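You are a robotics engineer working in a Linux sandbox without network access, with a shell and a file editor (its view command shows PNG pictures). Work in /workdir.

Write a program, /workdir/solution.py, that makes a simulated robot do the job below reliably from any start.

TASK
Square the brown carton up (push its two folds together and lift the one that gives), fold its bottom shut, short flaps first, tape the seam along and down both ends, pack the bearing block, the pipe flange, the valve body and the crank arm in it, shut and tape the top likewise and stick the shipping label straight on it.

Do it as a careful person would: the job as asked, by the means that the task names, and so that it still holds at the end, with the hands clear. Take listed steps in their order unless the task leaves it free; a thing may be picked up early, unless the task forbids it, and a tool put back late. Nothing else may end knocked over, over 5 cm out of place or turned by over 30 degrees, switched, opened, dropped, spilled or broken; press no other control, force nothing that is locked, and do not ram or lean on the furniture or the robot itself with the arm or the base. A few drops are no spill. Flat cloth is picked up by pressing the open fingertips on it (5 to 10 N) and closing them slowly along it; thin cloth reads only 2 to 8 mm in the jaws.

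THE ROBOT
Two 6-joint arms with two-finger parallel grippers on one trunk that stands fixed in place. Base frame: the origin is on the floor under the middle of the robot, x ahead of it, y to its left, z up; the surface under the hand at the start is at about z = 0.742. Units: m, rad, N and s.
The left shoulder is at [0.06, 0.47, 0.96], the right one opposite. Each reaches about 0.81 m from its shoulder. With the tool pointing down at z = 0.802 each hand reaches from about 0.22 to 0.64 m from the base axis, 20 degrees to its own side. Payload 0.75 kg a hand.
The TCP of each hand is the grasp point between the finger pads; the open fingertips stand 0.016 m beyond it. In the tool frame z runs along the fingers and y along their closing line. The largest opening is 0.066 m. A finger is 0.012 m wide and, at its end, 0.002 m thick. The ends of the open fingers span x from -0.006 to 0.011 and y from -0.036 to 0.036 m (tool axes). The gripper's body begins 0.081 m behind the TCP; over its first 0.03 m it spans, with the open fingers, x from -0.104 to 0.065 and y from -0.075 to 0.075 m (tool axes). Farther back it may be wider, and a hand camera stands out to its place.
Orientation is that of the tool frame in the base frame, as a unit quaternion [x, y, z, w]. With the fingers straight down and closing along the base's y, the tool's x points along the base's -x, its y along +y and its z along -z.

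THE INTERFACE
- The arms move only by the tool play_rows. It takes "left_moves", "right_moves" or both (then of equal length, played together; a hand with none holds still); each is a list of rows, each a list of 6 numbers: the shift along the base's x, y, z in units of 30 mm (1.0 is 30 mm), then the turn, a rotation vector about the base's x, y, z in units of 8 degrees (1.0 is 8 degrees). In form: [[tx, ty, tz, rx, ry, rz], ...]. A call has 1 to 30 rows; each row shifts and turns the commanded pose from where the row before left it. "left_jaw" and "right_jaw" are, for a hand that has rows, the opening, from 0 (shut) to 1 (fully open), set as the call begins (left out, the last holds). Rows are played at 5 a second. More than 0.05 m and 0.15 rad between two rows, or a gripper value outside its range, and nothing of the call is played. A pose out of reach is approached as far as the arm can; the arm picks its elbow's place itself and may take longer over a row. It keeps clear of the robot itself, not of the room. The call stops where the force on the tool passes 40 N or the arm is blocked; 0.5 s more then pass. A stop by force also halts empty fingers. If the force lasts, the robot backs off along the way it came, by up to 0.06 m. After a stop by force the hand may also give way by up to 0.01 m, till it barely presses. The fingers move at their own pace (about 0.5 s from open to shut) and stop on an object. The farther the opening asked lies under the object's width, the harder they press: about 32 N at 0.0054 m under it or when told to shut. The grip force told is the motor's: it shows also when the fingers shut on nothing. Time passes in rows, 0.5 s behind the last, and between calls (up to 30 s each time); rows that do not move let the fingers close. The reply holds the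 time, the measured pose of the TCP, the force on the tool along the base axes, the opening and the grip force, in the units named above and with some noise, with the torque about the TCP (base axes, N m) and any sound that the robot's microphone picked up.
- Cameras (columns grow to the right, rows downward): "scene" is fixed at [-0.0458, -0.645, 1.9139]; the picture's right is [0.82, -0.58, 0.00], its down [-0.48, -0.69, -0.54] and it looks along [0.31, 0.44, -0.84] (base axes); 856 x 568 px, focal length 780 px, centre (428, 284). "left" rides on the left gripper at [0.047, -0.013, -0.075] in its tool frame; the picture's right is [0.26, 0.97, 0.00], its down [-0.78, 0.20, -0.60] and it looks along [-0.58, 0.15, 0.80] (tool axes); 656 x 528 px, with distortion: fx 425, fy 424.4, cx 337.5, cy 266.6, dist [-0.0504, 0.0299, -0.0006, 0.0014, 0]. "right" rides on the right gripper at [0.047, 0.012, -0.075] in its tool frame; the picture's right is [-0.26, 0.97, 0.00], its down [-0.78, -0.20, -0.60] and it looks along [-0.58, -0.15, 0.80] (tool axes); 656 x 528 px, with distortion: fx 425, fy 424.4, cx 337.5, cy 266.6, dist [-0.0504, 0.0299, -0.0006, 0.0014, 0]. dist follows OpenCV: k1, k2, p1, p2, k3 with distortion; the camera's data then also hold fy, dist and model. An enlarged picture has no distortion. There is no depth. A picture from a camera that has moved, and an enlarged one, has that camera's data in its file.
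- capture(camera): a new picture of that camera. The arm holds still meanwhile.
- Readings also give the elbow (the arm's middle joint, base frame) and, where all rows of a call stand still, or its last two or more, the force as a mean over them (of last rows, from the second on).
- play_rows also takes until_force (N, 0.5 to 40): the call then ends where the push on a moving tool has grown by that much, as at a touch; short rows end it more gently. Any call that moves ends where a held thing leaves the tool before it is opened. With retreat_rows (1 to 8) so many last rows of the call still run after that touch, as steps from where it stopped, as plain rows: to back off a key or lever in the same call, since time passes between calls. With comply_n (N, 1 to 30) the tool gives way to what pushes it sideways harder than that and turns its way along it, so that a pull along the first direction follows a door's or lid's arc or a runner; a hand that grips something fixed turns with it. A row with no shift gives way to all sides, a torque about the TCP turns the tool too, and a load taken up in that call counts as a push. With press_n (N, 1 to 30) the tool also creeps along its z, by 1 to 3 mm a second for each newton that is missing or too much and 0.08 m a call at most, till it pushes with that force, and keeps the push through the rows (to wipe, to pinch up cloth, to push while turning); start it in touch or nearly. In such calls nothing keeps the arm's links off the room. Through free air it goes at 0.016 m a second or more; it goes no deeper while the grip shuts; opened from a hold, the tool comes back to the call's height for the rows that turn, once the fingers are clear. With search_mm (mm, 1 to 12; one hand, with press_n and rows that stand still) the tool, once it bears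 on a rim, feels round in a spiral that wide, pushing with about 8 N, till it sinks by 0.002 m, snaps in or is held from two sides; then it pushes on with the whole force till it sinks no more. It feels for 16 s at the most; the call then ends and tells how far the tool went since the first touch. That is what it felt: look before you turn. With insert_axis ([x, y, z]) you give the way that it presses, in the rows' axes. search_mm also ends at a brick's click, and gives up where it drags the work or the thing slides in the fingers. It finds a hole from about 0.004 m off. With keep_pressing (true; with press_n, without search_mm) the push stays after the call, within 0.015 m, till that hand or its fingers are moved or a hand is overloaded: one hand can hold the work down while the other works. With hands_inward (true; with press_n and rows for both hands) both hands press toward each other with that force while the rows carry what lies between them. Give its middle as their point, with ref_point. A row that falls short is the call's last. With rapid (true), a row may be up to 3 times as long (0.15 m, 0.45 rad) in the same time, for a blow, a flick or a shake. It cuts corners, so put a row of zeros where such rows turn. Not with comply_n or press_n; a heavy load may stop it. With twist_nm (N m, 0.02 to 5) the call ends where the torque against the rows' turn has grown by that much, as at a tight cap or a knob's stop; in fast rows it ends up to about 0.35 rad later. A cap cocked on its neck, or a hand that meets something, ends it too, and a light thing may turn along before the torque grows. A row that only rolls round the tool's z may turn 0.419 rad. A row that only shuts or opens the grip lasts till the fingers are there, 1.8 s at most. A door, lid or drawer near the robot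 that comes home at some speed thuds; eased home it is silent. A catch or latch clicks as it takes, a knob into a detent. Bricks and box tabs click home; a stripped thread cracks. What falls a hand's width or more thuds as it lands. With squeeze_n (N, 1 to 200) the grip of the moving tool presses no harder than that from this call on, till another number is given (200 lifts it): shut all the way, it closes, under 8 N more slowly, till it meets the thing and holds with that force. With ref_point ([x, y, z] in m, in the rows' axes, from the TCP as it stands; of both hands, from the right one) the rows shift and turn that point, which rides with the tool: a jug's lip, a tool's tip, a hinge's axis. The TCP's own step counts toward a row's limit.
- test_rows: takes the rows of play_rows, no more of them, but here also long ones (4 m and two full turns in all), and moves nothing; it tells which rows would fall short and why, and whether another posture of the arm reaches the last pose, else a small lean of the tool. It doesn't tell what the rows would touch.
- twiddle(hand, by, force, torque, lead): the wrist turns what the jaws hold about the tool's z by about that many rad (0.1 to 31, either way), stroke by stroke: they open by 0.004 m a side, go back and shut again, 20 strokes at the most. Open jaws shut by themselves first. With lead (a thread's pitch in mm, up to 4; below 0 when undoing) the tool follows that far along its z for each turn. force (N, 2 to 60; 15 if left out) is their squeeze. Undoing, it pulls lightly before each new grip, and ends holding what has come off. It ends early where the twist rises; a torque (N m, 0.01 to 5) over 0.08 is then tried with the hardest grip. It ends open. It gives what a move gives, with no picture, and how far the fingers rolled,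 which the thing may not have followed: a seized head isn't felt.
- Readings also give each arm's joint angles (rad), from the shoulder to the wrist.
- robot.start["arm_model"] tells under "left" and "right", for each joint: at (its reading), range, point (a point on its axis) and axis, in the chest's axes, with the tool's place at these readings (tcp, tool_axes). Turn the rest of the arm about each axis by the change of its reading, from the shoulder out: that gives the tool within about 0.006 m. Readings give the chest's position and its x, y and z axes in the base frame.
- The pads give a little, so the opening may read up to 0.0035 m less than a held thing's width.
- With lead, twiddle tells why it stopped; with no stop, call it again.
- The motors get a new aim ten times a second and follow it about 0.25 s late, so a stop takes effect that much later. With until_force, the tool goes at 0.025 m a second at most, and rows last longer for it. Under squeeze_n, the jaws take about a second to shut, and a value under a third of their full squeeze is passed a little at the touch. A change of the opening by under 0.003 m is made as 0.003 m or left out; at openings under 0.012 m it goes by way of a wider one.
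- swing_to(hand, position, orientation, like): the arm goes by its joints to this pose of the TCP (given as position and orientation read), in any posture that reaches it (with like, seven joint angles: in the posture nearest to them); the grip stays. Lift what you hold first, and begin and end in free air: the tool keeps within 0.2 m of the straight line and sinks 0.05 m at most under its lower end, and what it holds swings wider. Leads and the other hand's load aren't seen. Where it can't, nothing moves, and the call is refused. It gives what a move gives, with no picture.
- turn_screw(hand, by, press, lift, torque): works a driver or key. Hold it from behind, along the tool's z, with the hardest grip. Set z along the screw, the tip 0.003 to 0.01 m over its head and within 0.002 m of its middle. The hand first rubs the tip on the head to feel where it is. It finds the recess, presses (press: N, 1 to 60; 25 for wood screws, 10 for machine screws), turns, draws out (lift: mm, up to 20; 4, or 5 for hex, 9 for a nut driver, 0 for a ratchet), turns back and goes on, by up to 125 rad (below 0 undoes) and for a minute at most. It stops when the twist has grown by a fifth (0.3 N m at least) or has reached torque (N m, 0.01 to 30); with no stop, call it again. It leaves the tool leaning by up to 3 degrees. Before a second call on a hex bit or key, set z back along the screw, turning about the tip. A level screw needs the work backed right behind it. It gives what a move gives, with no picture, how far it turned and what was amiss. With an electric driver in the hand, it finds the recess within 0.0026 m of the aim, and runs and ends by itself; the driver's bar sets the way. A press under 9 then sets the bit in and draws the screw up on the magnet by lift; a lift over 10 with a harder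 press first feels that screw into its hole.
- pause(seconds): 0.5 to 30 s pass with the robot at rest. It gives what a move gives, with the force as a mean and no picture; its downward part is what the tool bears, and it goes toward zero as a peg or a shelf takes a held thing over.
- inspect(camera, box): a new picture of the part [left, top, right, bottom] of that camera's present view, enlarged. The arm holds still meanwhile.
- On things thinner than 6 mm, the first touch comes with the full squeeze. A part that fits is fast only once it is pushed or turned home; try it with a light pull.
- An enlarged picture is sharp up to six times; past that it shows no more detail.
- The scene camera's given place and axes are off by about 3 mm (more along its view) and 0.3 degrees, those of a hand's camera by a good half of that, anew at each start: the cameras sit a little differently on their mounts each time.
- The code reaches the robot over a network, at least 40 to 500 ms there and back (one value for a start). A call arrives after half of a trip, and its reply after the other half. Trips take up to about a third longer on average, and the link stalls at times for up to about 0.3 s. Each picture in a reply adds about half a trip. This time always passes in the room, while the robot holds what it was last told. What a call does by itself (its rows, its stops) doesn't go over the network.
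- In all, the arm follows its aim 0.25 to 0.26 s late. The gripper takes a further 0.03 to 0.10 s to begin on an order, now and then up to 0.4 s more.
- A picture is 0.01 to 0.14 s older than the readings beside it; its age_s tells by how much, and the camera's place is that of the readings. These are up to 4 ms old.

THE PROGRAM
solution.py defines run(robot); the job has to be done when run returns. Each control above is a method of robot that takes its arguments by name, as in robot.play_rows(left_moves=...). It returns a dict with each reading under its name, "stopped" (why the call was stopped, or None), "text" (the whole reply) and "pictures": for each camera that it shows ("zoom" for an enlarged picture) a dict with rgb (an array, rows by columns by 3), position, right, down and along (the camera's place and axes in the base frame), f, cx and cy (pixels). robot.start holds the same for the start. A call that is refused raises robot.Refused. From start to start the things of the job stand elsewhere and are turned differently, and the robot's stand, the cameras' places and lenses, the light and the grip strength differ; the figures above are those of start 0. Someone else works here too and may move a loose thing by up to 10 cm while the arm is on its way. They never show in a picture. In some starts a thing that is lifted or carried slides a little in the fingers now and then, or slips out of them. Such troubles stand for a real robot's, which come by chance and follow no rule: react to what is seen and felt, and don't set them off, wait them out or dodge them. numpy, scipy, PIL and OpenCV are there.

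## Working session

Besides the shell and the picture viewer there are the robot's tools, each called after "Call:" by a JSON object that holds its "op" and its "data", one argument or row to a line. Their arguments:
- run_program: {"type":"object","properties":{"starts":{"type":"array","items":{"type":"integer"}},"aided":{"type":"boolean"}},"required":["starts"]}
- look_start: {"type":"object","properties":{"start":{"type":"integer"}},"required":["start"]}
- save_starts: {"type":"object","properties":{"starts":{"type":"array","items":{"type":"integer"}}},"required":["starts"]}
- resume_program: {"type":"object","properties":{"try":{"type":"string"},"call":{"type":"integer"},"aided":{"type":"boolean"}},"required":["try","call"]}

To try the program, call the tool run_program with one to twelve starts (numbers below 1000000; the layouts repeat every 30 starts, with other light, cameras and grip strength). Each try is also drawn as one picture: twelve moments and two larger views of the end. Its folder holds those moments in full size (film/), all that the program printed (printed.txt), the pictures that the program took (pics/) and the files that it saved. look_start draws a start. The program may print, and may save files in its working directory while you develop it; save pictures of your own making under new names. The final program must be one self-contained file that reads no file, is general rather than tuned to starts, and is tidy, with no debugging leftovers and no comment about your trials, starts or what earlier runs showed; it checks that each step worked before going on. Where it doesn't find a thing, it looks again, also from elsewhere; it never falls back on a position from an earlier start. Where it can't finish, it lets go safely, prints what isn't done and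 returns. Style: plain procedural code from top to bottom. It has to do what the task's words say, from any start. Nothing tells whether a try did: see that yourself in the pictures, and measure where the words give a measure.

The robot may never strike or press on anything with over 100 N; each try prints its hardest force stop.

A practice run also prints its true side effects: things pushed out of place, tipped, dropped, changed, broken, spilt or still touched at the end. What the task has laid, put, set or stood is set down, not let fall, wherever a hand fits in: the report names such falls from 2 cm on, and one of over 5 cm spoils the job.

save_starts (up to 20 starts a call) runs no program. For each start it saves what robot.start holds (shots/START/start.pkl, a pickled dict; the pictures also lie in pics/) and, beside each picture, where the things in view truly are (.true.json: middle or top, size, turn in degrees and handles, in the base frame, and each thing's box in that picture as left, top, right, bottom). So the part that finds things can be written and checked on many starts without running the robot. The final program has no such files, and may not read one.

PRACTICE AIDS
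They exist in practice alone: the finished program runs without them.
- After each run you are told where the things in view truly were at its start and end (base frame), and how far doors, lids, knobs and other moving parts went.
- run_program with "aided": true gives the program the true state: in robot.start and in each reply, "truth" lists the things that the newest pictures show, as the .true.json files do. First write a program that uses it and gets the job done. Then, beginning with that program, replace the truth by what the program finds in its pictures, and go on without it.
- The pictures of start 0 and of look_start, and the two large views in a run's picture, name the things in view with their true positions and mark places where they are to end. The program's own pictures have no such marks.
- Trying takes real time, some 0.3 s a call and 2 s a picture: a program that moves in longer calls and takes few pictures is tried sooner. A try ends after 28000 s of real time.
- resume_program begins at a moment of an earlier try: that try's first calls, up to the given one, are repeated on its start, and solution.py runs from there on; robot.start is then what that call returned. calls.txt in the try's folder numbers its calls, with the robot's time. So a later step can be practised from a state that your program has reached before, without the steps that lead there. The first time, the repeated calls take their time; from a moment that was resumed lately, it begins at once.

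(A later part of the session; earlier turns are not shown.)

```bash
cd /workdir/src; cat geom.py vision.py
```

```text
import numpy as np
import cv2
from scipy.spatial.transform import Rotation

HANDS = ("left", "right")
SIDE = {"left": 1.0, "right": -1.0}
EX, EY, EZ = np.eye(3)
DEG = np.pi / 180
TABLE_Z = 0.740
MAT_Z = 0.742


def vec(*a):
    return np.array(a, float)


def unit(v):
    return np.asarray(v, float) / max(np.linalg.norm(v), 1e-12)


def rot(v):
    return cv2.Rodrigues(np.asarray(v, float).reshape(3, 1))[0]


def rotvec(R):
    return Rotation.from_matrix(R).as_rotvec()


def wrap(a):
    return (a + np.pi) % (2 * np.pi) - np.pi


def pose(p=(0, 0, 0), R=None):
    T = np.eye(4)
    T[:3, 3] = p
    if R is not None:
        T[:3, :3] = R
    return T


def inv(T):
    return pose(-T[:3, :3].T @ T[:3, 3], T[:3, :3].T)


def at(T, p):
    return np.asarray(p, float) @ T[:3, :3].T + T[:3, 3]


def shifted(T, d):
    return pose(T[:3, 3] + d, T[:3, :3])


def turned(T, v, about):
    R = rot(v)
    return pose(about + R @ (T[:3, 3] - about), R @ T[:3, :3])


def blend(A, B, s):
    return pose(A[:3, 3] + s * (B[:3, 3] - A[:3, 3]), rot(s * rotvec(B[:3, :3] @ A[:3, :3].T)) @ A[:3, :3])


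def gap(A, B):
    return np.linalg.norm(A[:3, 3] - B[:3, 3]), np.linalg.norm(rotvec(B[:3, :3] @ A[:3, :3].T))


def axes(z, y):
    """Tool axes with the fingers along z and their closing line as near to y as can be."""
    z = unit(z)
    x = unit(np.cross(y, z))
    return np.column_stack([x, np.cross(z, x), z])


# ---------------------------------------------------------------- arm model

UPPER_ARM, FOREARM, HAND_LENGTH, ELBOW_OFFSET = 0.3058, 0.300, 0.1997, 0.1959
JOINT_LOW = vec(-3.054, -1.815, 0.035, -3.054, -1.833, -3.054)
JOINT_HIGH = vec(3.054, 1.222, 3.107, 3.054, 2.199, 3.054)


def shoulder(hand):
    return vec(0.06, 0.47 * SIDE[hand], 0.96)


def ry(a):
    c, s = np.cos(a), np.sin(a)
    return np.array([[c, 0, s], [0, 1, 0], [-s, 0, c]])


def rz(a):
    c, s = np.cos(a), np.sin(a)
    return np.array([[c, -s, 0], [s, c, 0], [0, 0, 1]])


def arm_chain(hand, q):
    """Tool pose, and a point and the axis of each joint, for six joint angles."""
    s = -SIDE[hand]
    R0 = rz(s * q[0])
    base = shoulder(hand)
    elbow = base + R0 @ ry(q[1] + ELBOW_OFFSET)[:, 2] * UPPER_ARM
    R2 = R0 @ ry(q[1] + q[2])
    wrist = elbow + R2[:, 2] * FOREARM
    R3 = R2 @ rz(s * q[3])
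    R5 = R3 @ ry(q[4]) @ rz(s * q[5])
    points = np.array([base, base, elbow, wrist, wrist, wrist])
    dirs = np.array([s * EZ, R0[:, 1], R0[:, 1], s * R2[:, 2], R3[:, 1], s * R5[:, 2]])
    return pose(wrist + R5[:, 2] * HAND_LENGTH, R5), points, dirs


def arm_solutions(hand, T):
    """The elbow-up joint angles for a tool pose, wrist bent down first; none where it is out of reach."""
    s = -SIDE[hand]
    w = T[:3, 3] - T[:3, 2] * HAND_LENGTH - shoulder(hand)
    r, d = np.hypot(w[0], w[1]), np.linalg.norm(w)
    if d >= UPPER_ARM + FOREARM or d < 0.05:
        return []
    bend = np.arccos((d * d - UPPER_ARM ** 2 - FOREARM ** 2) / (2 * UPPER_ARM * FOREARM))
    upper = np.arctan2(r, w[2]) - np.arctan2(FOREARM * np.sin(bend), UPPER_ARM + FOREARM * np.cos(bend))
    yaw = np.arctan2(w[1], w[0])
    M = (rz(yaw) @ ry(upper + bend)).T @ T[:3, :3]
    a, b, c = np.arctan2(M[1, 2], M[0, 2]), np.arccos(np.clip(M[2, 2], -1, 1)), np.arctan2(M[2, 1], -M[2, 0])
    first = [s * yaw, upper - ELBOW_OFFSET, bend + ELBOW_OFFSET]
    return [vec(*first, s * a, b, s * c)]


def reach(hand, T):
    return np.linalg.norm(T[:3, 3] - T[:3, 2] * HAND_LENGTH - shoulder(hand))
from geom import *

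# ---------------------------------------------------------------- pictures

# The calibration: shift and turn of the scene camera, then for each arm six joint offsets and its camera's shift and turn.
ERRORS_AT = {"left": 6, "right": 18}
ARM_SPREAD = np.concatenate([vec(0.8, 0.5, 0.6, 2.5, 2.0, 2.5) * DEG, np.full(3, 0.002), np.full(3, 0.2 * DEG)])
ERRORS_SPREAD = np.concatenate([np.full(3, 0.004), np.full(3, 0.3 * DEG), ARM_SPREAD, ARM_SPREAD])
BOX_CORNERS = np.array([[i, j, k] for i in (0, 1) for j in (0, 1) for k in (0, 1)], float)
BOX_EDGES = [(a, a + b) for a in range(8) for b in (1, 2, 4) if not a & b]


def block(low, high):
    return np.asarray(low, float) + BOX_CORNERS * (np.asarray(high, float) - low)


def make_view(S, camera, picture, reply):
    """A picture without distortion, with its camera's true pose and a mask of what the robot hides."""
    rgb = picture["rgb"]
    f, cx, cy = float(picture["f"]), float(picture["cx"]), float(picture["cy"])
    if "dist" in picture:
        K = np.array([[f, 0, cx], [0, picture["fy"], cy], [0, 0, 1]])
        rgb = cv2.undistort(rgb, K, np.asarray(picture["dist"], float), None,
                            np.array([[f, 0, cx], [0, f, cy], [0, 0, 1]]))
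    u, _, vt = np.linalg.svd(np.column_stack([picture["right"], picture["down"], picture["along"]]))
    soft = cv2.GaussianBlur(rgb.astype(np.float32), (0, 0), 0.7)
    log = np.log(soft + 6)
    view = {"camera": camera, "rgb": rgb, "soft": soft, "f": f, "c": vec(cx, cy), "read": pose(picture["position"], u @ vt),
            "red": log[..., 0] - log[..., 1], "blue": log[..., 2] - log[..., 1], "light": log[..., 1],
            "jitter": np.repeat([0.001, 0.004], 3)}
    if camera == "scene":
        view["jitter"] = np.repeat([0.0005, 0.0008], 3) if S["scene known"] else ERRORS_SPREAD[:6]
    else:
        view["joints"] = read_joints(reply, camera)
    view["T"] = camera_pose(view, S["errors"])[0]
    hidden = np.zeros(rgb.shape[:2], np.uint8)
    for hand in HANDS:
        k = ERRORS_AT[hand]
        solids = robot_solids(hand, read_joints(reply, hand) + S["errors"][k:k + 6], reply[hand + "_grip_width"])
        for solid in solids[:2] if hand == camera else solids:
            paint(hidden, view, solid)
    view["hidden"] = cv2.dilate(hidden, np.ones((9, 9), np.uint8))
    return view


def read_joints(reply, hand):
    return np.delete(np.array(reply[hand + "_joint angles"], float), 2)


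def project(view, points, T=None):
    T = view["T"] if T is None else T
    q = (np.asarray(points, float) - T[:3, 3]) @ T[:3, :3]
    return q[..., :2] / np.maximum(q[..., 2:], 0.005) * view["f"] + view["c"]


def back_project(view, pixels, z):
    rays = np.concatenate([(np.asarray(pixels, float) - view["c"]) / view["f"], np.ones(np.shape(pixels)[:-1] + (1,))], -1)
    rays = rays @ view["T"][:3, :3].T
    return view["T"][:3, 3] + rays * ((z - view["T"][2, 3]) / rays[..., 2:])


def paint(mask, view, points, T=None, value=1):
    """Fill the outline of a convex solid, cut off just in front of the camera."""
    T = view["T"] if T is None else T
    depth = (points - T[:3, 3]) @ T[:3, 2] - 0.012
    if depth.max() <= 0:
        return
    if depth.min() < 0:
        a, b, da, db = points[depth > 0], points[depth <= 0], depth[depth > 0], depth[depth <= 0]
        share = (da[:, None] / (da[:, None] - db[None]))[..., None]
        points = np.vstack([a, (a[:, None] + share * (b[None] - a[:, None])).reshape(-1, 3)])
    uv = np.clip(project(view, points, T), -30000, 30000)
    cv2.fillConvexPoly(mask, cv2.convexHull(np.round(uv * 8).astype(np.int32)), value, cv2.LINE_8, 3)


def sample(image, uv):
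    uv = np.asarray(uv, np.float32)
    flat = uv.reshape(-1, 1, 2)
    parts = [cv2.remap(image, flat[i:i + 30000], None, cv2.INTER_LINEAR, borderMode=cv2.BORDER_REPLICATE)
             for i in range(0, len(flat), 30000)]
    return np.concatenate(parts).reshape(uv.shape[:-1] + image.shape[2:])


def ramp(x, low, high):
    return np.clip((x - low) / (high - low), 0, 1).astype(np.float32)


def colour(view, name):
    if name not in view:
        r, b = view["red"], view["blue"]
        if name == "card":
            view[name] = ramp(r - b, 0.18, 0.42) * ramp(r, 0.0, 0.1)
        elif name == "not bench":
            view[name] = ramp(r, -0.32, -0.12)
        elif name == "pale":
            view[name] = np.log(view["soft"].min(2) + 6)
    return view[name]


def finger_solids(width):
    solids = []
    for s in (1, -1):
        tip = block((-0.002, -0.001, 0.017), (0.011, 0.004, 0.017))[::2]
        root = block((-0.020, -0.001, -0.060), (0.028, 0.028, -0.060))[::2]
        solids.append((np.vstack([tip, root]) + vec(0, width / 2, 0)) * vec(1, s, 1))
    return solids


def outline_samples(view, T, solids, spacing):
    """Points on the outline of a set of blocks: corner numbers, the share between them and the outward normal."""
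    h, w = view["hidden"].shape
    mask = np.zeros((h, w), np.uint8)
    for solid in solids:
        paint(mask, view, solid, T)
    corners = solids.reshape(-1, 3)
    ahead = (corners - T[:3, 3]) @ T[:3, 2] > 0.02
    uv = project(view, corners, T)
    found = []
    for k in range(len(solids)):
        own = uv[8 * k:8 * k + 8]
        for a, b in BOX_EDGES:
            d = own[b] - own[a]
            length = np.hypot(*d)
            if length < spacing or not (ahead[8 * k + a] and ahead[8 * k + b]):
                continue
            n = vec(d[1], -d[0]) / length
            off = ((own - own[a]) @ n)[ahead[8 * k:8 * k + 8]]
            if off.max() > 1e-3:
                if off.min() < -1e-3:
                    continue
                n = -n
            count = min(int(length / spacing), 200)
            share = (np.arange(count) + 0.5) / count
            found.append(np.column_stack([np.full(count, 8 * k + a), np.full(count, 8 * k + b), share, np.tile(n, (count, 1))]))
    if not found:
        return np.zeros((0, 5))
    s = np.vstack(found)
    p = project(view, edge_points(corners, s), T)
    keep = (p[:, 0] > 4) & (p[:, 0] < w - 5) & (p[:, 1] > 4) & (p[:, 1] < h - 5)
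    s, p = s[keep], p[keep]
    keep = np.ones(len(s), bool)
    for step in (1.8, 3.5):
        q = np.round(p + step * s[:, 3:]).astype(int)
        keep &= mask[q[:, 1], q[:, 0]] == 0
    q = np.round(p).astype(int)
    return s[keep & (view["hidden"][q[:, 1], q[:, 0]] == 0)]


def line_samples(view, T, lines, spacing):
    """The same for lines that run anticlockwise round a face that is turned to the camera."""
    h, w = view["hidden"].shape
    d = np.diff(project(view, lines, T), axis=1)[:, 0]
    length = np.hypot(*d.T) + 1e-9
    counts = np.clip(np.round(length / spacing), 1, 100).astype(int)
    k = np.repeat(np.arange(len(lines)), counts)
    share = np.concatenate([(np.arange(count) + 0.5) / count for count in counts])
    s = np.column_stack([2 * k, 2 * k + 1, share, -d[k, 1] / length[k], d[k, 0] / length[k]])
    p = project(view, edge_points(lines.reshape(-1, 3), s), T)
    keep = (p[:, 0] > 4) & (p[:, 0] < w - 5) & (p[:, 1] > 4) & (p[:, 1] < h - 5)
    q = np.round(p[keep]).astype(int)
    return s[keep][view["hidden"][q[:, 1], q[:, 0]] == 0]


def edge_points(corners, s):
    a, b = corners[s[:, 0].astype(int)], corners[s[:, 1].astype(int)]
    return a + s[:, 2:3] * (b - a)


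def find_edges(view, name, p, n, span):
    """Along each normal, the offset of the nearest clear step from the colour to anything else, and its strength."""
    steps = np.arange(-int(span) - 3, int(span) + 3.01, 1.0)
    line = p[:, None] + steps[None, :, None] * n[:, None]
    score = sample(colour(view, name), line)
    hidden = sample(view["hidden"].astype(np.float32), line)
    fall = (score[:, :-6] + score[:, 1:-5] + score[:, 2:-4] - score[:, 4:-2] - score[:, 5:-1] - score[:, 6:]) / 3
    fall *= (hidden[:, :-6] + hidden[:, 6:]) < 0.01
    best = np.argmax(fall * (1 - 0.35 * np.abs(steps[3:-3]) / span), 1)
    strength = fall[np.arange(len(p)), best]
    offset = steps[3:-3][best]
    fine = np.arange(-3, 3.01, 0.5)
    rgb = sample(view["soft"], p[:, None] + (offset[:, None] + fine)[..., None] * n[:, None])
    slope = np.linalg.norm(rgb[:, 2:] - rgb[:, :-2], axis=2) ** 3 + 1e-6
    return offset + (slope @ fine[1:-1]) / slope.sum(1), strength


def camera_pose(view, errors):
    """Where the camera truly is, and how each calibration number shifts and turns it."""
    J = np.zeros((6, len(errors)))
    if view["camera"] == "scene":
        J[:, :6] = np.eye(6)
        T = view["read"]
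        return pose(T[:3, 3] + errors[:3], rot(errors[3:6]) @ T[:3, :3]), J
    hand, k = view["camera"], ERRORS_AT[view["camera"]]
    tool, points, dirs = arm_chain(hand, view["joints"] + errors[k:k + 6])
    mount = inv(arm_chain(hand, view["joints"])[0]) @ view["read"]
    T = tool @ pose(mount[:3, 3] + errors[k + 6:k + 9], rot(errors[k + 9:k + 12]) @ mount[:3, :3])
    J[:3, k:k + 6] = np.cross(dirs, T[:3, 3] - points).T
    J[3:, k:k + 6] = dirs.T
    J[:3, k + 6:k + 9] = J[3:, k + 9:k + 12] = tool[:3, :3]
    return T, J


def fit_outlines(S, model, start, sigma, views, spans=(24, 14, 8, 5, 4), spacing=6, learn=False):
    """Fit the numbers of a model to the outlines seen in the views; model(x) is a list of (colour, blocks or lines).

    Returns the numbers, their spread and, for each view, the count of outline points and of those that agree
    with the picture. With learn, the calibration is fitted along with the model and kept."""
    start, sigma = np.asarray(start, float), np.asarray(sigma, float)
    n, m = len(start), len(S["errors"]) if learn else 0
    centre = np.concatenate([start, S["errors"][:m], np.zeros(6 * len(views))])
    prior = np.diag(np.concatenate([sigma, np.ones(m)] + [v["jitter"] for v in views]) ** -2.0)
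    prior[n:n + m, n:n + m] = np.linalg.inv(S["errors cov"])[:m, :m]
    z, H, counts = centre.copy(), prior, np.zeros((len(views), 2), int)
    for span in spans:
        groups = model(z[:n])
        nudged = [model(z[:n] + 1e-3 * sigma * e) for e in np.eye(n)]
        rows, misses, trusts, owners = [], [], [], []
        for i, view in enumerate(views):
            T, chain = camera_pose(view, z[n:n + m] if learn else S["errors"])
            own = slice(n + m + 6 * i, n + m + 6 * i + 6)
            T = view["T"] = pose(T[:3, 3] + z[own][:3], rot(z[own][3:]) @ T[:3, :3])
            for g, (name, solids) in enumerate(groups):
                s = (line_samples if solids.shape[1] == 2 else outline_samples)(view, T, solids, spacing)
                if not len(s):
                    continue
                X = edge_points(solids.reshape(-1, 3), s)
                p, normal = project(view, X), s[:, 3:]
                offset, strength = find_edges(view, name, p, normal, span * max(1.0, view["f"] / 1100))
                depth = (X - T[:3, 3]) @ T[:3, 2]
                slope = np.column_stack([normal * view["f"], -np.sum(normal * (p - view["c"]), 1)]) / depth[:, None] @ T[:3, :3].T
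                J = np.zeros((len(s), len(z)))
                for k in range(n):
                    J[:, k] = np.sum(slope * (edge_points(nudged[k][g][1].reshape(-1, 3), s) - X), 1) / (1e-3 * sigma[k])
                J[:, own] = -np.hstack([slope, np.cross(X - T[:3, 3], slope)])
                J[:, n:n + m] = J[:, own] @ chain[:, :m]
                coarse = max(1.0, view["f"] / 1100)
                rows.append(J / coarse)
                misses.append(-offset / coarse)
                trusts.append(ramp(strength, 0.2, 0.5))
                owners.append(np.full(len(s), i))
        if not rows:
            break
        J, r, trust, owner = np.vstack(rows), np.concatenate(misses), np.concatenate(trusts), np.concatenate(owners)
        step = np.zeros(len(z))
        for scale in np.maximum(span / vec(1.5, 2.5, 3.5, 4.5), 0.8):
            weight = trust / (1 + ((r + J @ step) / scale) ** 2) ** 2 / (4 * scale ** 2)
            H = J.T @ (weight[:, None] * J) + prior
            step = -np.linalg.solve(H, J.T @ (weight * r) + prior @ (z - centre))
        z = z + step
        good = (np.abs(r + J @ step) < 2.0) & (trust > 0.3)
        counts = np.array([[np.sum(owner == i), np.sum(good[owner == i])] for i in range(len(views))])
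    cov = np.linalg.inv(H)
    if learn:
        S["errors"], S["errors cov"] = z[n:n + m], cov[n:n + m, n:n + m]
    return z[:n], np.sqrt(np.diag(cov)[:n]), counts


def ground_map(view, image, z, xs, ys):
    """An image of the view laid on the level z, and where that level is seen."""
    X, Y = np.meshgrid(xs, ys, indexing="ij")
    points = np.stack([X, Y, np.full_like(X, z)], -1)
    uv = project(view, points).astype(np.float32)
    seen = cv2.remap(1 - view["hidden"], uv, None, cv2.INTER_NEAREST) > 0
    seen &= (points - view["T"][:3, 3]) @ view["T"][:3, 2] > 0.03
    return cv2.remap(image, uv, None, cv2.INTER_LINEAR), seen


def robot_solids(hand, q, width):
    """Rough blocks round an arm, for telling which parts of a picture it hides."""
    tool, points, dirs = arm_chain(hand, q)
    solids = [at(tool, s) for s in finger_solids(width)]
    solids.append(at(tool, block((-0.045, -0.078, -0.125), (0.045, 0.078, -0.058))))
    solids.append(at(tool, block((-0.125, -0.030, -0.150), (0.070, 0.035, -0.060))))
    solids.append(at(tool, block((-0.050, -0.045, -0.230), (0.045, 0.045, -0.110))))
    for a, b in ((points[1], points[2]), (points[2], points[3])):
        solids.append(at(pose(a, axes(b - a, dirs[1])), block((-0.06, -0.05, -0.04), (0.045, 0.05, np.linalg.norm(b - a) + 0.02))))
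    solids.append(shoulder(hand) + block((-0.10, -0.10, -0.13), (0.10, 0.10, 0.03)))
    return solids


# ---------------------------------------------------------------- the carton

LENGTH, WIDTH, BOARD, FLAP = 0.220, 0.150, 0.0035, 0.0764
HALF_LONG, HALF_SHORT = 0.0506, 0.0468
WALLS = ("front", "right", "back", "left")


def wall_frames(fold):
    """Frames on the walls' inner faces: x along the wall, y towards the top flaps, z into the carton.

    The carton's own frame lies in the middle of the front wall's inner face."""
    frames, T = {}, pose((-LENGTH / 2, 0, 0))
    for k, wall in enumerate(WALLS):
        size = WIDTH if k % 2 else LENGTH
        frames[wall] = T @ pose((size / 2, 0, 0))
        T = T @ pose((size, 0, 0), ry(-(np.pi - fold if k % 2 else fold)))
    return frames


def flap_frame(frames, wall, end, angle):
    """Frame on a flap's crease, with end * y running out to its tip; end is -1 for the bottom, 1 for the top."""
    half = HALF_SHORT if wall in ("left", "right") else HALF_LONG
    return frames[wall] @ pose((0, end * half, -BOARD / 2), rot(EX * end * angle))


def carton_solids(T, fold, flaps):
    frames, solids = wall_frames(fold), []
    for k, wall in enumerate(WALLS):
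        size, half = (WIDTH / 2, HALF_SHORT) if k % 2 else (LENGTH / 2, HALF_LONG)
        solids.append(at(T @ frames[wall], block((-size, -half, -BOARD), (size, half, 0))))
        for end in (-1, 1):
            solids.append(at(T @ flap_frame(frames, wall, end, flaps.get((wall, end), 0.0)),
                             block((-size + 0.0025, 0, -BOARD / 2), (size - 0.0025, end * FLAP, BOARD / 2))))
    return np.array(solids)
```

```bash
cd /workdir/src; cat motion.py
```

```text
from vision import *

# ---------------------------------------------------------------- moving

JAW = 0.066
TIP = vec(0.004, 0, 0.016)
STIFFNESS = vec(48, 200, 200, 70, 37, 10)
HAND_HULL = np.vstack([block((-0.002, -0.036, 0.016), (0.010, 0.036, 0.016))[::2], block((-0.040, -0.076, -0.110), (0.035, 0.076, -0.075)),
                       block((-0.110, -0.030, -0.135), (0.065, 0.030, -0.075))])
# The robot's trunk and shoulders, with the margin that its arms keep from them.
ROBOT_BODY = np.array([block((-0.3, -0.6, 0.3), (0.174, 0.6, 0.842))] + [
    shoulder(hand) + block((-0.1, -0.075, -0.2), (ahead, 0.075, top)) for hand in HANDS for ahead, top in ((0.11, -0.06), (0.07, 0.04))])
STICKING = vec(0.28, 0.56, 0.46, 0.15, 0.10, 0.28) * DEG
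ELBOW_WEIGHT, WRIST_WEIGHT, HAND_WEIGHT = 3.5, 4.1, 2.8


class Trouble(Exception):
    """Something that keeps a step from being finished."""


def note(*a):
    pass


def begin(robot):
    S = {"robot": robot, "reply": robot.start, "errors": np.zeros(len(ERRORS_SPREAD)), "errors cov": np.diag(ERRORS_SPREAD ** 2),
         "order": {}, "aim": {}, "joints": {}, "heading": {}, "push": {}, "pushing": {}, "bias": {},
         "point": {hand: TIP for hand in HANDS}, "load": {hand: (TIP, 0.0) for hand in HANDS},
         "things": {}, "solids": {}, "packed": [], "taken": {}, "grip": None}
    for hand in HANDS:
        resume_from_here(S, hand)
    return S


def read_pose(S, hand):
    reply = S["reply"]
    return pose(reply[hand + "_position"], Rotation.from_quat(reply[hand + "_orientation"]).as_matrix())


def offsets(S, hand):
    return S["errors"][ERRORS_AT[hand]:ERRORS_AT[hand] + 6]


def tool(S, hand):
    """Where the tool truly is."""
    q = read_joints(S["reply"], hand)
    return arm_chain(hand, q + offsets(S, hand))[0] @ inv(arm_chain(hand, q)[0]) @ read_pose(S, hand)


def tip(S, hand):
    return at(tool(S, hand), TIP)


def tip_pose(p, R):
    return pose(p - R @ TIP, R)


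def width(S, hand):
    return S["reply"][hand + "_grip_width"]


def holds(S, hand, size):
    return -0.007 < width(S, hand) - size < 0.004


def other_hand(hand):
    return HANDS[1 - HANDS.index(hand)]


def resume_from_here(S, hand):
    S["aim"][hand] = tool(S, hand)
    S["joints"][hand] = read_joints(S["reply"], hand) + offsets(S, hand)
    S["heading"][hand], S["bias"][hand] = np.zeros(6), np.zeros(6)
    S["push"][hand] = S["pushing"][hand] = np.zeros(3)
    S["order"][hand] = orders_for(S, hand, [S["aim"][hand]])[0][0]


def anchor(S, hand):
    """In free air, put the arm's command back on the aim; a stop or a pose out of reach leaves it in an unknown place."""
    S["bias"][hand] = np.zeros(6)
    T, q, _ = orders_for(S, hand, [S["aim"][hand]])[0]
    try:
        S["reply"] = S["robot"].swing_to(hand=hand, position=T[:3, 3].tolist(), orientation=Rotation.from_matrix(T[:3, :3]).as_quat().tolist(),
                                         like=np.insert(q, 2, 0.0).tolist())
        S["order"][hand] = T
    except S["robot"].Refused as refusal:
        print(refusal)
    note("anchor", hand, np.round(lag(S, hand) * vec(1000, 1000, 1000, 57, 57, 57)), S["reply"]["stopped"])


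def joints_for(hand, T, near):
    found = [near + wrap(q - near) for q in arm_solutions(hand, T)]
    return min(found, key=lambda q: np.abs(q - near)[3:].sum()) if found else near


def ease(hand, poses):
    """How well inside its reach and its joints' ranges the arm can keep along the poses (1 is well), and its first joint angles."""
    margin = min(1.0, (0.602 - max(reach(hand, T) for T in poses)) / 0.05)
    best = (min(margin, 0.0) - 9, None)
    for first in arm_solutions(hand, poses[0]):
        qs = [first]
        for T in poses[1:]:
            qs.append(joints_for(hand, T, qs[-1]))
        qs = np.array(qs)
        room = np.minimum(qs - JOINT_LOW, JOINT_HIGH - qs).min(0) / (vec(20, 12, 20, 35, 20, 35) * DEG)
        straight = np.abs(qs[:, 4]).min() / (25 * DEG)
        best = max(best, (min(margin, room.min(), straight) - 0.01 * np.abs(qs[:, [3, 5]]).mean(), first), key=lambda b: b[0])
    return best


def blend_push(S, hand, share):
    return S["pushing"][hand] + share * (S["push"][hand] - S["pushing"][hand])


def short_of_stretch(hand, T, limit):
    """The pose, drawn towards the shoulder so that the elbow never passes through the straight arm, where it would stick."""
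    return shifted(T, -max(0.0, reach(hand, T) - limit) * unit(at(T, -HAND_LENGTH * EZ) - shoulder(hand)))


def orders_for(S, hand, path):
    """The poses to command so that the tool truly follows the path: each soft joint is led by its friction and by what it bears."""
    q, heading, bias, orders = S["joints"][hand], S["heading"][hand], S["bias"][hand], []
    middle, weight = S["load"][hand]
    for T in path:
        q, before = joints_for(hand, T, q), q
        heading = np.clip(heading + (q - before) / (0.25 * STICKING), -1, 1)
        model, points, dirs = arm_chain(hand, q)
        torques = np.cross(dirs, at(T, S["point"][hand]) - points) @ blend_push(S, hand, (len(orders) + 1) / len(path))
        for place, newton, joints in ((points[2], ELBOW_WEIGHT, 2), (points[3], WRIST_WEIGHT, 3), (at(T, -0.1 * EZ), HAND_WEIGHT, 6), (at(T, middle), weight, 6)):
            torques[:joints] += newton * np.cross(dirs, place - points)[:joints, 2]
        led = q - offsets(S, hand) + torques / STIFFNESS + STICKING * vec(1, (1 + abs(torques[1])) / 4, 1, 1, 1, 1) * heading
        order = arm_chain(hand, led)[0] @ inv(model) @ T
        orders.append((short_of_stretch(hand, pose(order[:3, 3] + bias[:3], order[:3, :3] @ rot(bias[3:])), 0.602), q, heading))
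    return orders


def follow(S, left=None, right=None, jaws=None, **options):
    """Play paths of true tool poses, one pose to a row."""
    paths = {hand: [short_of_stretch(hand, T, 0.598) for T in path] for hand, path in zip(HANDS, (left, right)) if path is not None}
    count = max(len(path) for path in paths.values())
    paths = {hand: path + path[-1:] * (count - len(path)) for hand, path in paths.items()}
    done = 0
    while done < count:
        orders = {hand: orders_for(S, hand, path[done:done + 30]) for hand, path in paths.items()}
        rows, used = {hand: [] for hand in paths}, 0
        for k in range(min(30, count - done)):
            gaps = [gap(S["order"][hand], orders[hand][k][0]) for hand in paths]
            parts = min(30, max(1, *(int(np.ceil(max(d / 0.048, a / 0.145))) for d, a in gaps)))
            if len(rows[next(iter(paths))]) + parts > 30:
                break
            for hand in paths:
                A, (B, S["joints"][hand], S["heading"][hand]) = S["order"][hand], orders[hand][k]
                row = np.concatenate([(B[:3, 3] - A[:3, 3]) / 0.03, rotvec(B[:3, :3] @ A[:3, :3].T) / (8 * DEG)]) / parts
                rows[hand] += [row.tolist()] * parts
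                S["order"][hand], S["aim"][hand] = B, paths[hand][done + k]
            used += 1
        call = dict(options)
        for hand in paths:
            call[hand + "_moves"] = rows[hand]
            if jaws and hand in jaws and done == 0:
                call[hand + "_jaw"] = float(np.clip(jaws[hand] / JAW, 0, 1))
        S["reply"] = S["robot"].play_rows(**call)
        odd_note(S)
        done += used
        S["pushing"].update({hand: S["push"][hand] for hand in paths})
        for hand in paths:
            measured = read_joints(S["reply"], hand) + offsets(S, hand)
            if np.abs(measured - S["joints"][hand]).max() > 1.0:
                note("posture differs", hand, measured / DEG, S["joints"][hand] / DEG)
                S["joints"][hand] = joints_for(hand, S["aim"][hand], measured)
        if S["reply"]["stopped"]:
            note("stopped", S["reply"]["stopped"][:70], [(hand, tip(S, hand), lag(S, hand)[:3] * 1000, read_joints(S["reply"], hand) / DEG, S["reply"][hand + "_contact_force"]) for hand in paths])
            for hand in HANDS:
                resume_from_here(S, hand)
            peek(S, "STOP")
            raise Trouble("the arms were " + S["reply"]["stopped"])


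def move(S, left=None, right=None, step=0.035, turn=0.14, **options):
    """Straight lines through one pose or a list of poses for each hand; lists are walked side by side."""
    goals = {hand: [g] if isinstance(g, np.ndarray) else list(g) for hand, g in zip(HANDS, (left, right)) if g is not None}
    paths, last = {hand: [] for hand in goals}, dict(S["aim"])
    for k in range(max(len(g) for g in goals.values())):
        ahead = {hand: g[min(k, len(g) - 1)] for hand, g in goals.items()}
        count = max(1, *(int(np.ceil(max(np.divide(gap(last[hand], T), (step, turn))) - 1e-6)) for hand, T in ahead.items()))
        for hand, T in ahead.items():
            paths[hand] += [blend(last[hand], T, (i + 1) / count) for i in range(count)]
            last[hand] = T
    follow(S, **paths, **options)


def hull(T):
    return at(T, HAND_HULL)


def hand_solids(opening):
    """The two fingers, then the rest of the hand, in the tool's frame."""
    finger = np.where(BOX_CORNERS[:, 2:] > 0, block((-0.002, 0, 0), (0.010, 0.003, 0.016)), block((-0.032, 0, -0.045), (0.028, 0.024, 0)))
    side = [finger + (0, opening / 2, 0), block((-0.032, opening / 2, -0.081), (0.028, opening / 2 + 0.028, -0.045))]
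    return np.array([part * vec(1, s, 1) for part in side for s in (1, -1)] + [
        block((-0.040, -0.076, -0.111), (0.035, 0.076, -0.079)), block((0.030, -0.030, -0.095), (0.066, 0.030, -0.062)),
        block((-0.112, -0.030, -0.137), (-0.040, 0.030, -0.086)), block((-0.036, -0.036, -0.230), (0.036, 0.036, -0.111))])


def clearance(ours, theirs):
    """The least distance between two sets of blocks, a little short if anything; negative where they overlap."""
    edges = np.vstack([(s[:, [1, 2, 4]] - s[:, :1]).reshape(-1, 3) for s in (ours, theirs)])
    edges /= np.linalg.norm(edges, axis=1, keepdims=True) * np.where(edges @ (0.9, 0.3, 0.1) < 0, -1, 1)[:, None]
    edges = edges[np.unique(np.round(edges, 1) @ (441, 21, 1), return_index=True)[1]]
    i, j = np.triu_indices(len(edges), 1)
    ways = np.vstack([edges, np.cross(edges[i], edges[j]), edges[i] + edges[j], edges[i] - edges[j]])
    ways /= np.maximum(np.linalg.norm(ways, axis=1, keepdims=True), 1e-9)
    a, b = ours @ ways.T, theirs @ ways.T
    return np.maximum(a.min(1)[:, None] - b.max(1)[None], b.min(1)[None] - a.max(1)[:, None]).max(2).min()


def best_of(options, *ratings):
    """The option whose worst rating is the best, and that rating; the cheaper ratings come first, ties go to the earlier option."""
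    best = (None, -np.inf)
    for option in options:
        score = 1.0
        for rating in ratings:
            score = min(score, rating(option))
            if score <= best[1]:
                break
        else:
            best = (option, score)
            if score >= 0.95:
                break
    return best


def climb(starts, spread, *ratings, rounds=260):
    """Improve the worst rating of the best few starts by random steps; returns the best numbers and their rating."""
    random, spread = np.random.default_rng(0), np.asarray(spread, float)

    def rate(x, beaten=-np.inf):
        scores = []
        for rating in ratings:
            scores += np.minimum(np.atleast_1d(rating(x)), 1.5).tolist()
            if min(scores) <= beaten:
                break
        return -0.1 * np.logaddexp.reduce(-10 * np.array(scores))

    best = (-np.inf, None)
    for score, x in sorted(((rate(x), x) for x in starts), key=lambda found: -found[0])[:4]:
        for k in range(rounds):
            if score > 1.0:
                return x, score
            other = x + spread * random.normal(size=len(x)) * (random.random(len(x)) < 0.5) * (1 - 0.8 * k / rounds)
            score, x = max((score, x), (rate(other, score), other), key=lambda found: found[0])
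        best = max(best, (score, x), key=lambda found: found[0])
        if score > 0.7:
            break
    return best[1], best[0]


def free_path(S, hand, T, floor):
    """From the aim to T: the wrist goes straight, or over a hump to keep the hand above the floor, and its joints turn evenly."""
    q0, q = S["joints"][hand], arm_solutions(hand, T)[0]
    a, b = (P[:3, 3] - HAND_LENGTH * P[:3, 2] for P in (S["aim"][hand], T))
    count = int(np.ceil(max(np.linalg.norm(b - a) / 0.035 + abs(q - q0)[3:5].sum() / 0.25, abs(q - q0)[3:].sum() / 0.13, 2)))
    first, last = hull(S["aim"][hand])[:, 2].min(), hull(T)[:, 2].min()
    path = []
    for s in np.arange(1, count) / count:
        wrist, P = a + s * (b - a), None
        for _ in range(2):
            if P is not None:
                wrist = wrist + EZ * max(0.0, min(floor, first + 0.6 * s, last + 0.6 * (1 - s)) - hull(P)[:, 2].min())
            out = wrist - shoulder(hand)
            wrist = shoulder(hand) + unit(out) * min(np.linalg.norm(out), 0.60)
            arm = arm_solutions(hand, pose(wrist + HAND_LENGTH * EZ))[0]
            P = arm_chain(hand, np.concatenate([arm[:3], (q0 + s * (q - q0))[3:]]))[0]
        path.append(P)
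    return path + [T]


def travel(S, left=None, right=None, floor=0.86, **options):
    """Through free air to the first of the poses that each hand is to take, in the posture that suits them all."""
    paths = {}
    for hand, goal in zip(HANDS, (left, right)):
        if goal is not None:
            poses = [goal] if isinstance(goal, np.ndarray) else goal
            if not arm_solutions(hand, poses[0]):
                raise Trouble("the %s hand can't reach its work" % hand)
            paths[hand] = free_path(S, hand, poses[0], floor)
    follow(S, **paths, **options)
    for hand in paths:
        if np.any(np.divide(gap(S["aim"][hand], tool(S, hand)), (0.025, 0.14)) > 1):
            anchor(S, hand)


def go(S, hand, goal, jaw=None, **options):
    move(S, **{hand: goal}, jaws=None if jaw is None else {hand: jaw}, **options)


def set_jaw(S, hand, opening, rows=3, **options):
    follow(S, **{hand: [S["aim"][hand]] * rows}, jaws={hand: opening}, **options)


def lag(S, hand):
    """How far the tool is from its aim: shift and turn."""
    A, T = S["aim"][hand], tool(S, hand)
    return np.concatenate([A[:3, 3] - T[:3, 3], rotvec(A[:3, :3] @ T[:3, :3].T)])


def settle(S, *hands, within=0.002, tries=3):
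    """In free air, take out what the soft joints leave between the aim and the tool."""
    for _ in range(tries):
        off = [hand for hand in hands if np.linalg.norm(lag(S, hand)[:3]) > within or np.linalg.norm(lag(S, hand)[3:]) > 0.03]
        if not off:
            return
        for hand in off:
            miss = joints_for(hand, tool(S, hand), S["joints"][hand]) - S["joints"][hand]
            S["heading"][hand] = np.clip(S["heading"][hand] - miss / (0.25 * STICKING) * (np.abs(miss) > 0.12 * DEG), -1, 1)
            limit = np.repeat([0.045, 0.16], 3)
            behind = np.concatenate([lag(S, hand)[:3], lag(S, hand)[3:] @ S["aim"][hand][:3, :3]])
            S["bias"][hand] = np.clip(S["bias"][hand] + 0.8 * behind, -limit, limit)
        follow(S, **{hand: [S["aim"][hand]] for hand in off})


def feel(S, hand, way, limit, step=0.002, behind=0.0035):
    """Creep along a way till the tool stays behind its aim. Returns whether it met something."""
    start, before = S["aim"][hand], lag(S, hand)[:3] @ way
    for distance in np.arange(step, limit + step / 2, step):
        follow(S, **{hand: [shifted(start, distance * way)]})
        if lag(S, hand)[:3] @ way - before > behind:
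            return True
    return False


def strongest_push(S, hand, way):
    """The most that the soft joints give along a way before the arm counts as blocked."""
    model, points, dirs = arm_chain(hand, S["joints"][hand])
    J = np.cross(dirs, model[:3, 3] - points)
    return 0.056 / np.linalg.norm(J.T @ (J @ way / STIFFNESS))


def point_lag(S, hand):
    return at(S["aim"][hand], S["point"][hand]) - at(tool(S, hand), S["point"][hand])


def missing_force(S, hand, behind=None):
    """The further push that would bring a lagging tool to its aim."""
    model, points, dirs = arm_chain(hand, S["joints"][hand])
    J = np.cross(dirs, at(model, S["point"][hand]) - points)
    return np.linalg.solve(J.T @ (J / STIFFNESS[:, None]) + 0.0015 * np.eye(3), point_lag(S, hand) if behind is None else behind)


def bear_along(S, steps, most=6.0, step=0.008):
    """Take each hand through its (pose, expected push) steps; what it lags is made up for by pushing harder, up to a limit."""
    extra = {hand: np.zeros(3) for hand in steps}
    for k in range(len(next(iter(steps.values())))):
        for hand in steps:
            S["push"][hand] = steps[hand][k][1] + extra[hand]
        move(S, **{hand: steps[hand][k][0] for hand in steps}, step=step)
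        bear_note(S, k)
        for hand in steps:
            extra[hand] = extra[hand] + 0.8 * missing_force(S, hand)
            extra[hand] *= min(1.0, most / max(np.linalg.norm(extra[hand]), 1e-9))


def rest(S, seconds=0.5):
    S["reply"] = S["robot"].pause(seconds=seconds)


def look(S, camera):
    return make_view(S, camera, S["robot"].capture(camera=camera)["pictures"][camera], S["reply"])


def look_closely(S, points):
    """An enlarged picture of the scene camera round these points."""
    picture = S["scene"]
    h, w = picture["rgb"].shape[:2]
    uv = project(picture, points)
    size = min(max(np.ptp(uv[:, 0]) / w, np.ptp(uv[:, 1]) / h, 1 / 6) * vec(w, h), vec(w, h), key=lambda s: s[0])
    corner = np.clip((uv.min(0) + uv.max(0) - size) / 2, 0, vec(w, h) - size)
    box = [int(round(v)) for v in (*corner, *(corner + size))]
    return make_view(S, "scene", S["robot"].inspect(camera="scene", box=box)["pictures"]["zoom"], S["reply"])


def leaning(tilt, towards, closing):
    """Tool axes with the fingers down, leant by tilt so that they point towards a bearing, closing along another."""
    z = vec(np.sin(tilt) * np.cos(towards), np.sin(tilt) * np.sin(towards), -np.cos(tilt))
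    lean = rot(unit(np.cross(-EZ, z)) * abs(tilt))
    return lean @ axes(-EZ, vec(np.cos(closing), np.sin(closing), 0))


def eased(hand, T, limit=0.575):
    """The pose, leant about the fingertips towards the shoulder as far as the arm's reach needs."""
    for _ in range(40):
        if reach(hand, T) > limit:
            T = turned(T, unit(np.cross(T[:3, 2], at(T, TIP) - shoulder(hand))) * DEG, at(T, TIP))
    return T


def parked(hand):
    return pose((0.27, 0.40 * SIDE[hand], 1.0), axes(-EZ, EY))


def lift_off(S, *hands):
    """The hands stop pushing and rise straight up a little, so that they drag nothing along."""
    S["push"].update({hand: np.zeros(3) for hand in hands})
    move(S, **{hand: [shifted(S["aim"][hand], up * EZ) for up in (0.004, 0.014)] for hand in hands})


def withdraw(S, *hands):
    """The hands back off the way their fingers point, then rise."""
    lift_off(S, *hands)
    ways = {}
    for hand in hands:
        back = shifted(S["aim"][hand], -0.04 * S["aim"][hand][:3, 2])
        ways[hand] = [back, eased(hand, shifted(back, EZ * np.clip(0.97 - at(back, TIP)[2], 0.0, 0.15)))]
    move(S, **ways, step=0.02)


def release(S, hand, opening):
    S["taken"].pop(hand, None)
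    S["load"][hand] = (TIP, 0.0)
    set_jaw(S, hand, opening)


def back_off(S):
    """Both hands leave their work, and what they still hold is set down where it was taken."""
    withdraw(S, *HANDS)
    for hand in HANDS:
        anchor(S, hand)
    for hand, (T, size) in list(S["taken"].items()):
        if holds(S, hand, size):
            travel(S, **{hand: eased(hand, shifted(T, 0.08 * EZ))}, floor=0.97)
            go(S, hand, T, step=0.012)
        release(S, hand, min(size + 0.02, JAW))
        withdraw(S, hand)


def attempt(S, action, *args, **options):
    """Do something with the hands; where it goes wrong, they back off. Returns whether it ran to its end."""
    for then in (lambda S: action(S, *args, **options), back_off, back_off, back_off):
        try:
            then(S)
            return then is not back_off
        except Trouble as trouble:
            print(trouble)
            note("!! trouble", trouble)
    raise Trouble("the hands can't get clear")


def peek(*a, **k):
    pass


def show_fit(*a, **k):
    pass


def odd_note(*a, **k):
    pass


def bear_note(*a, **k):
    pass


def true_side(S):
    return ""
```

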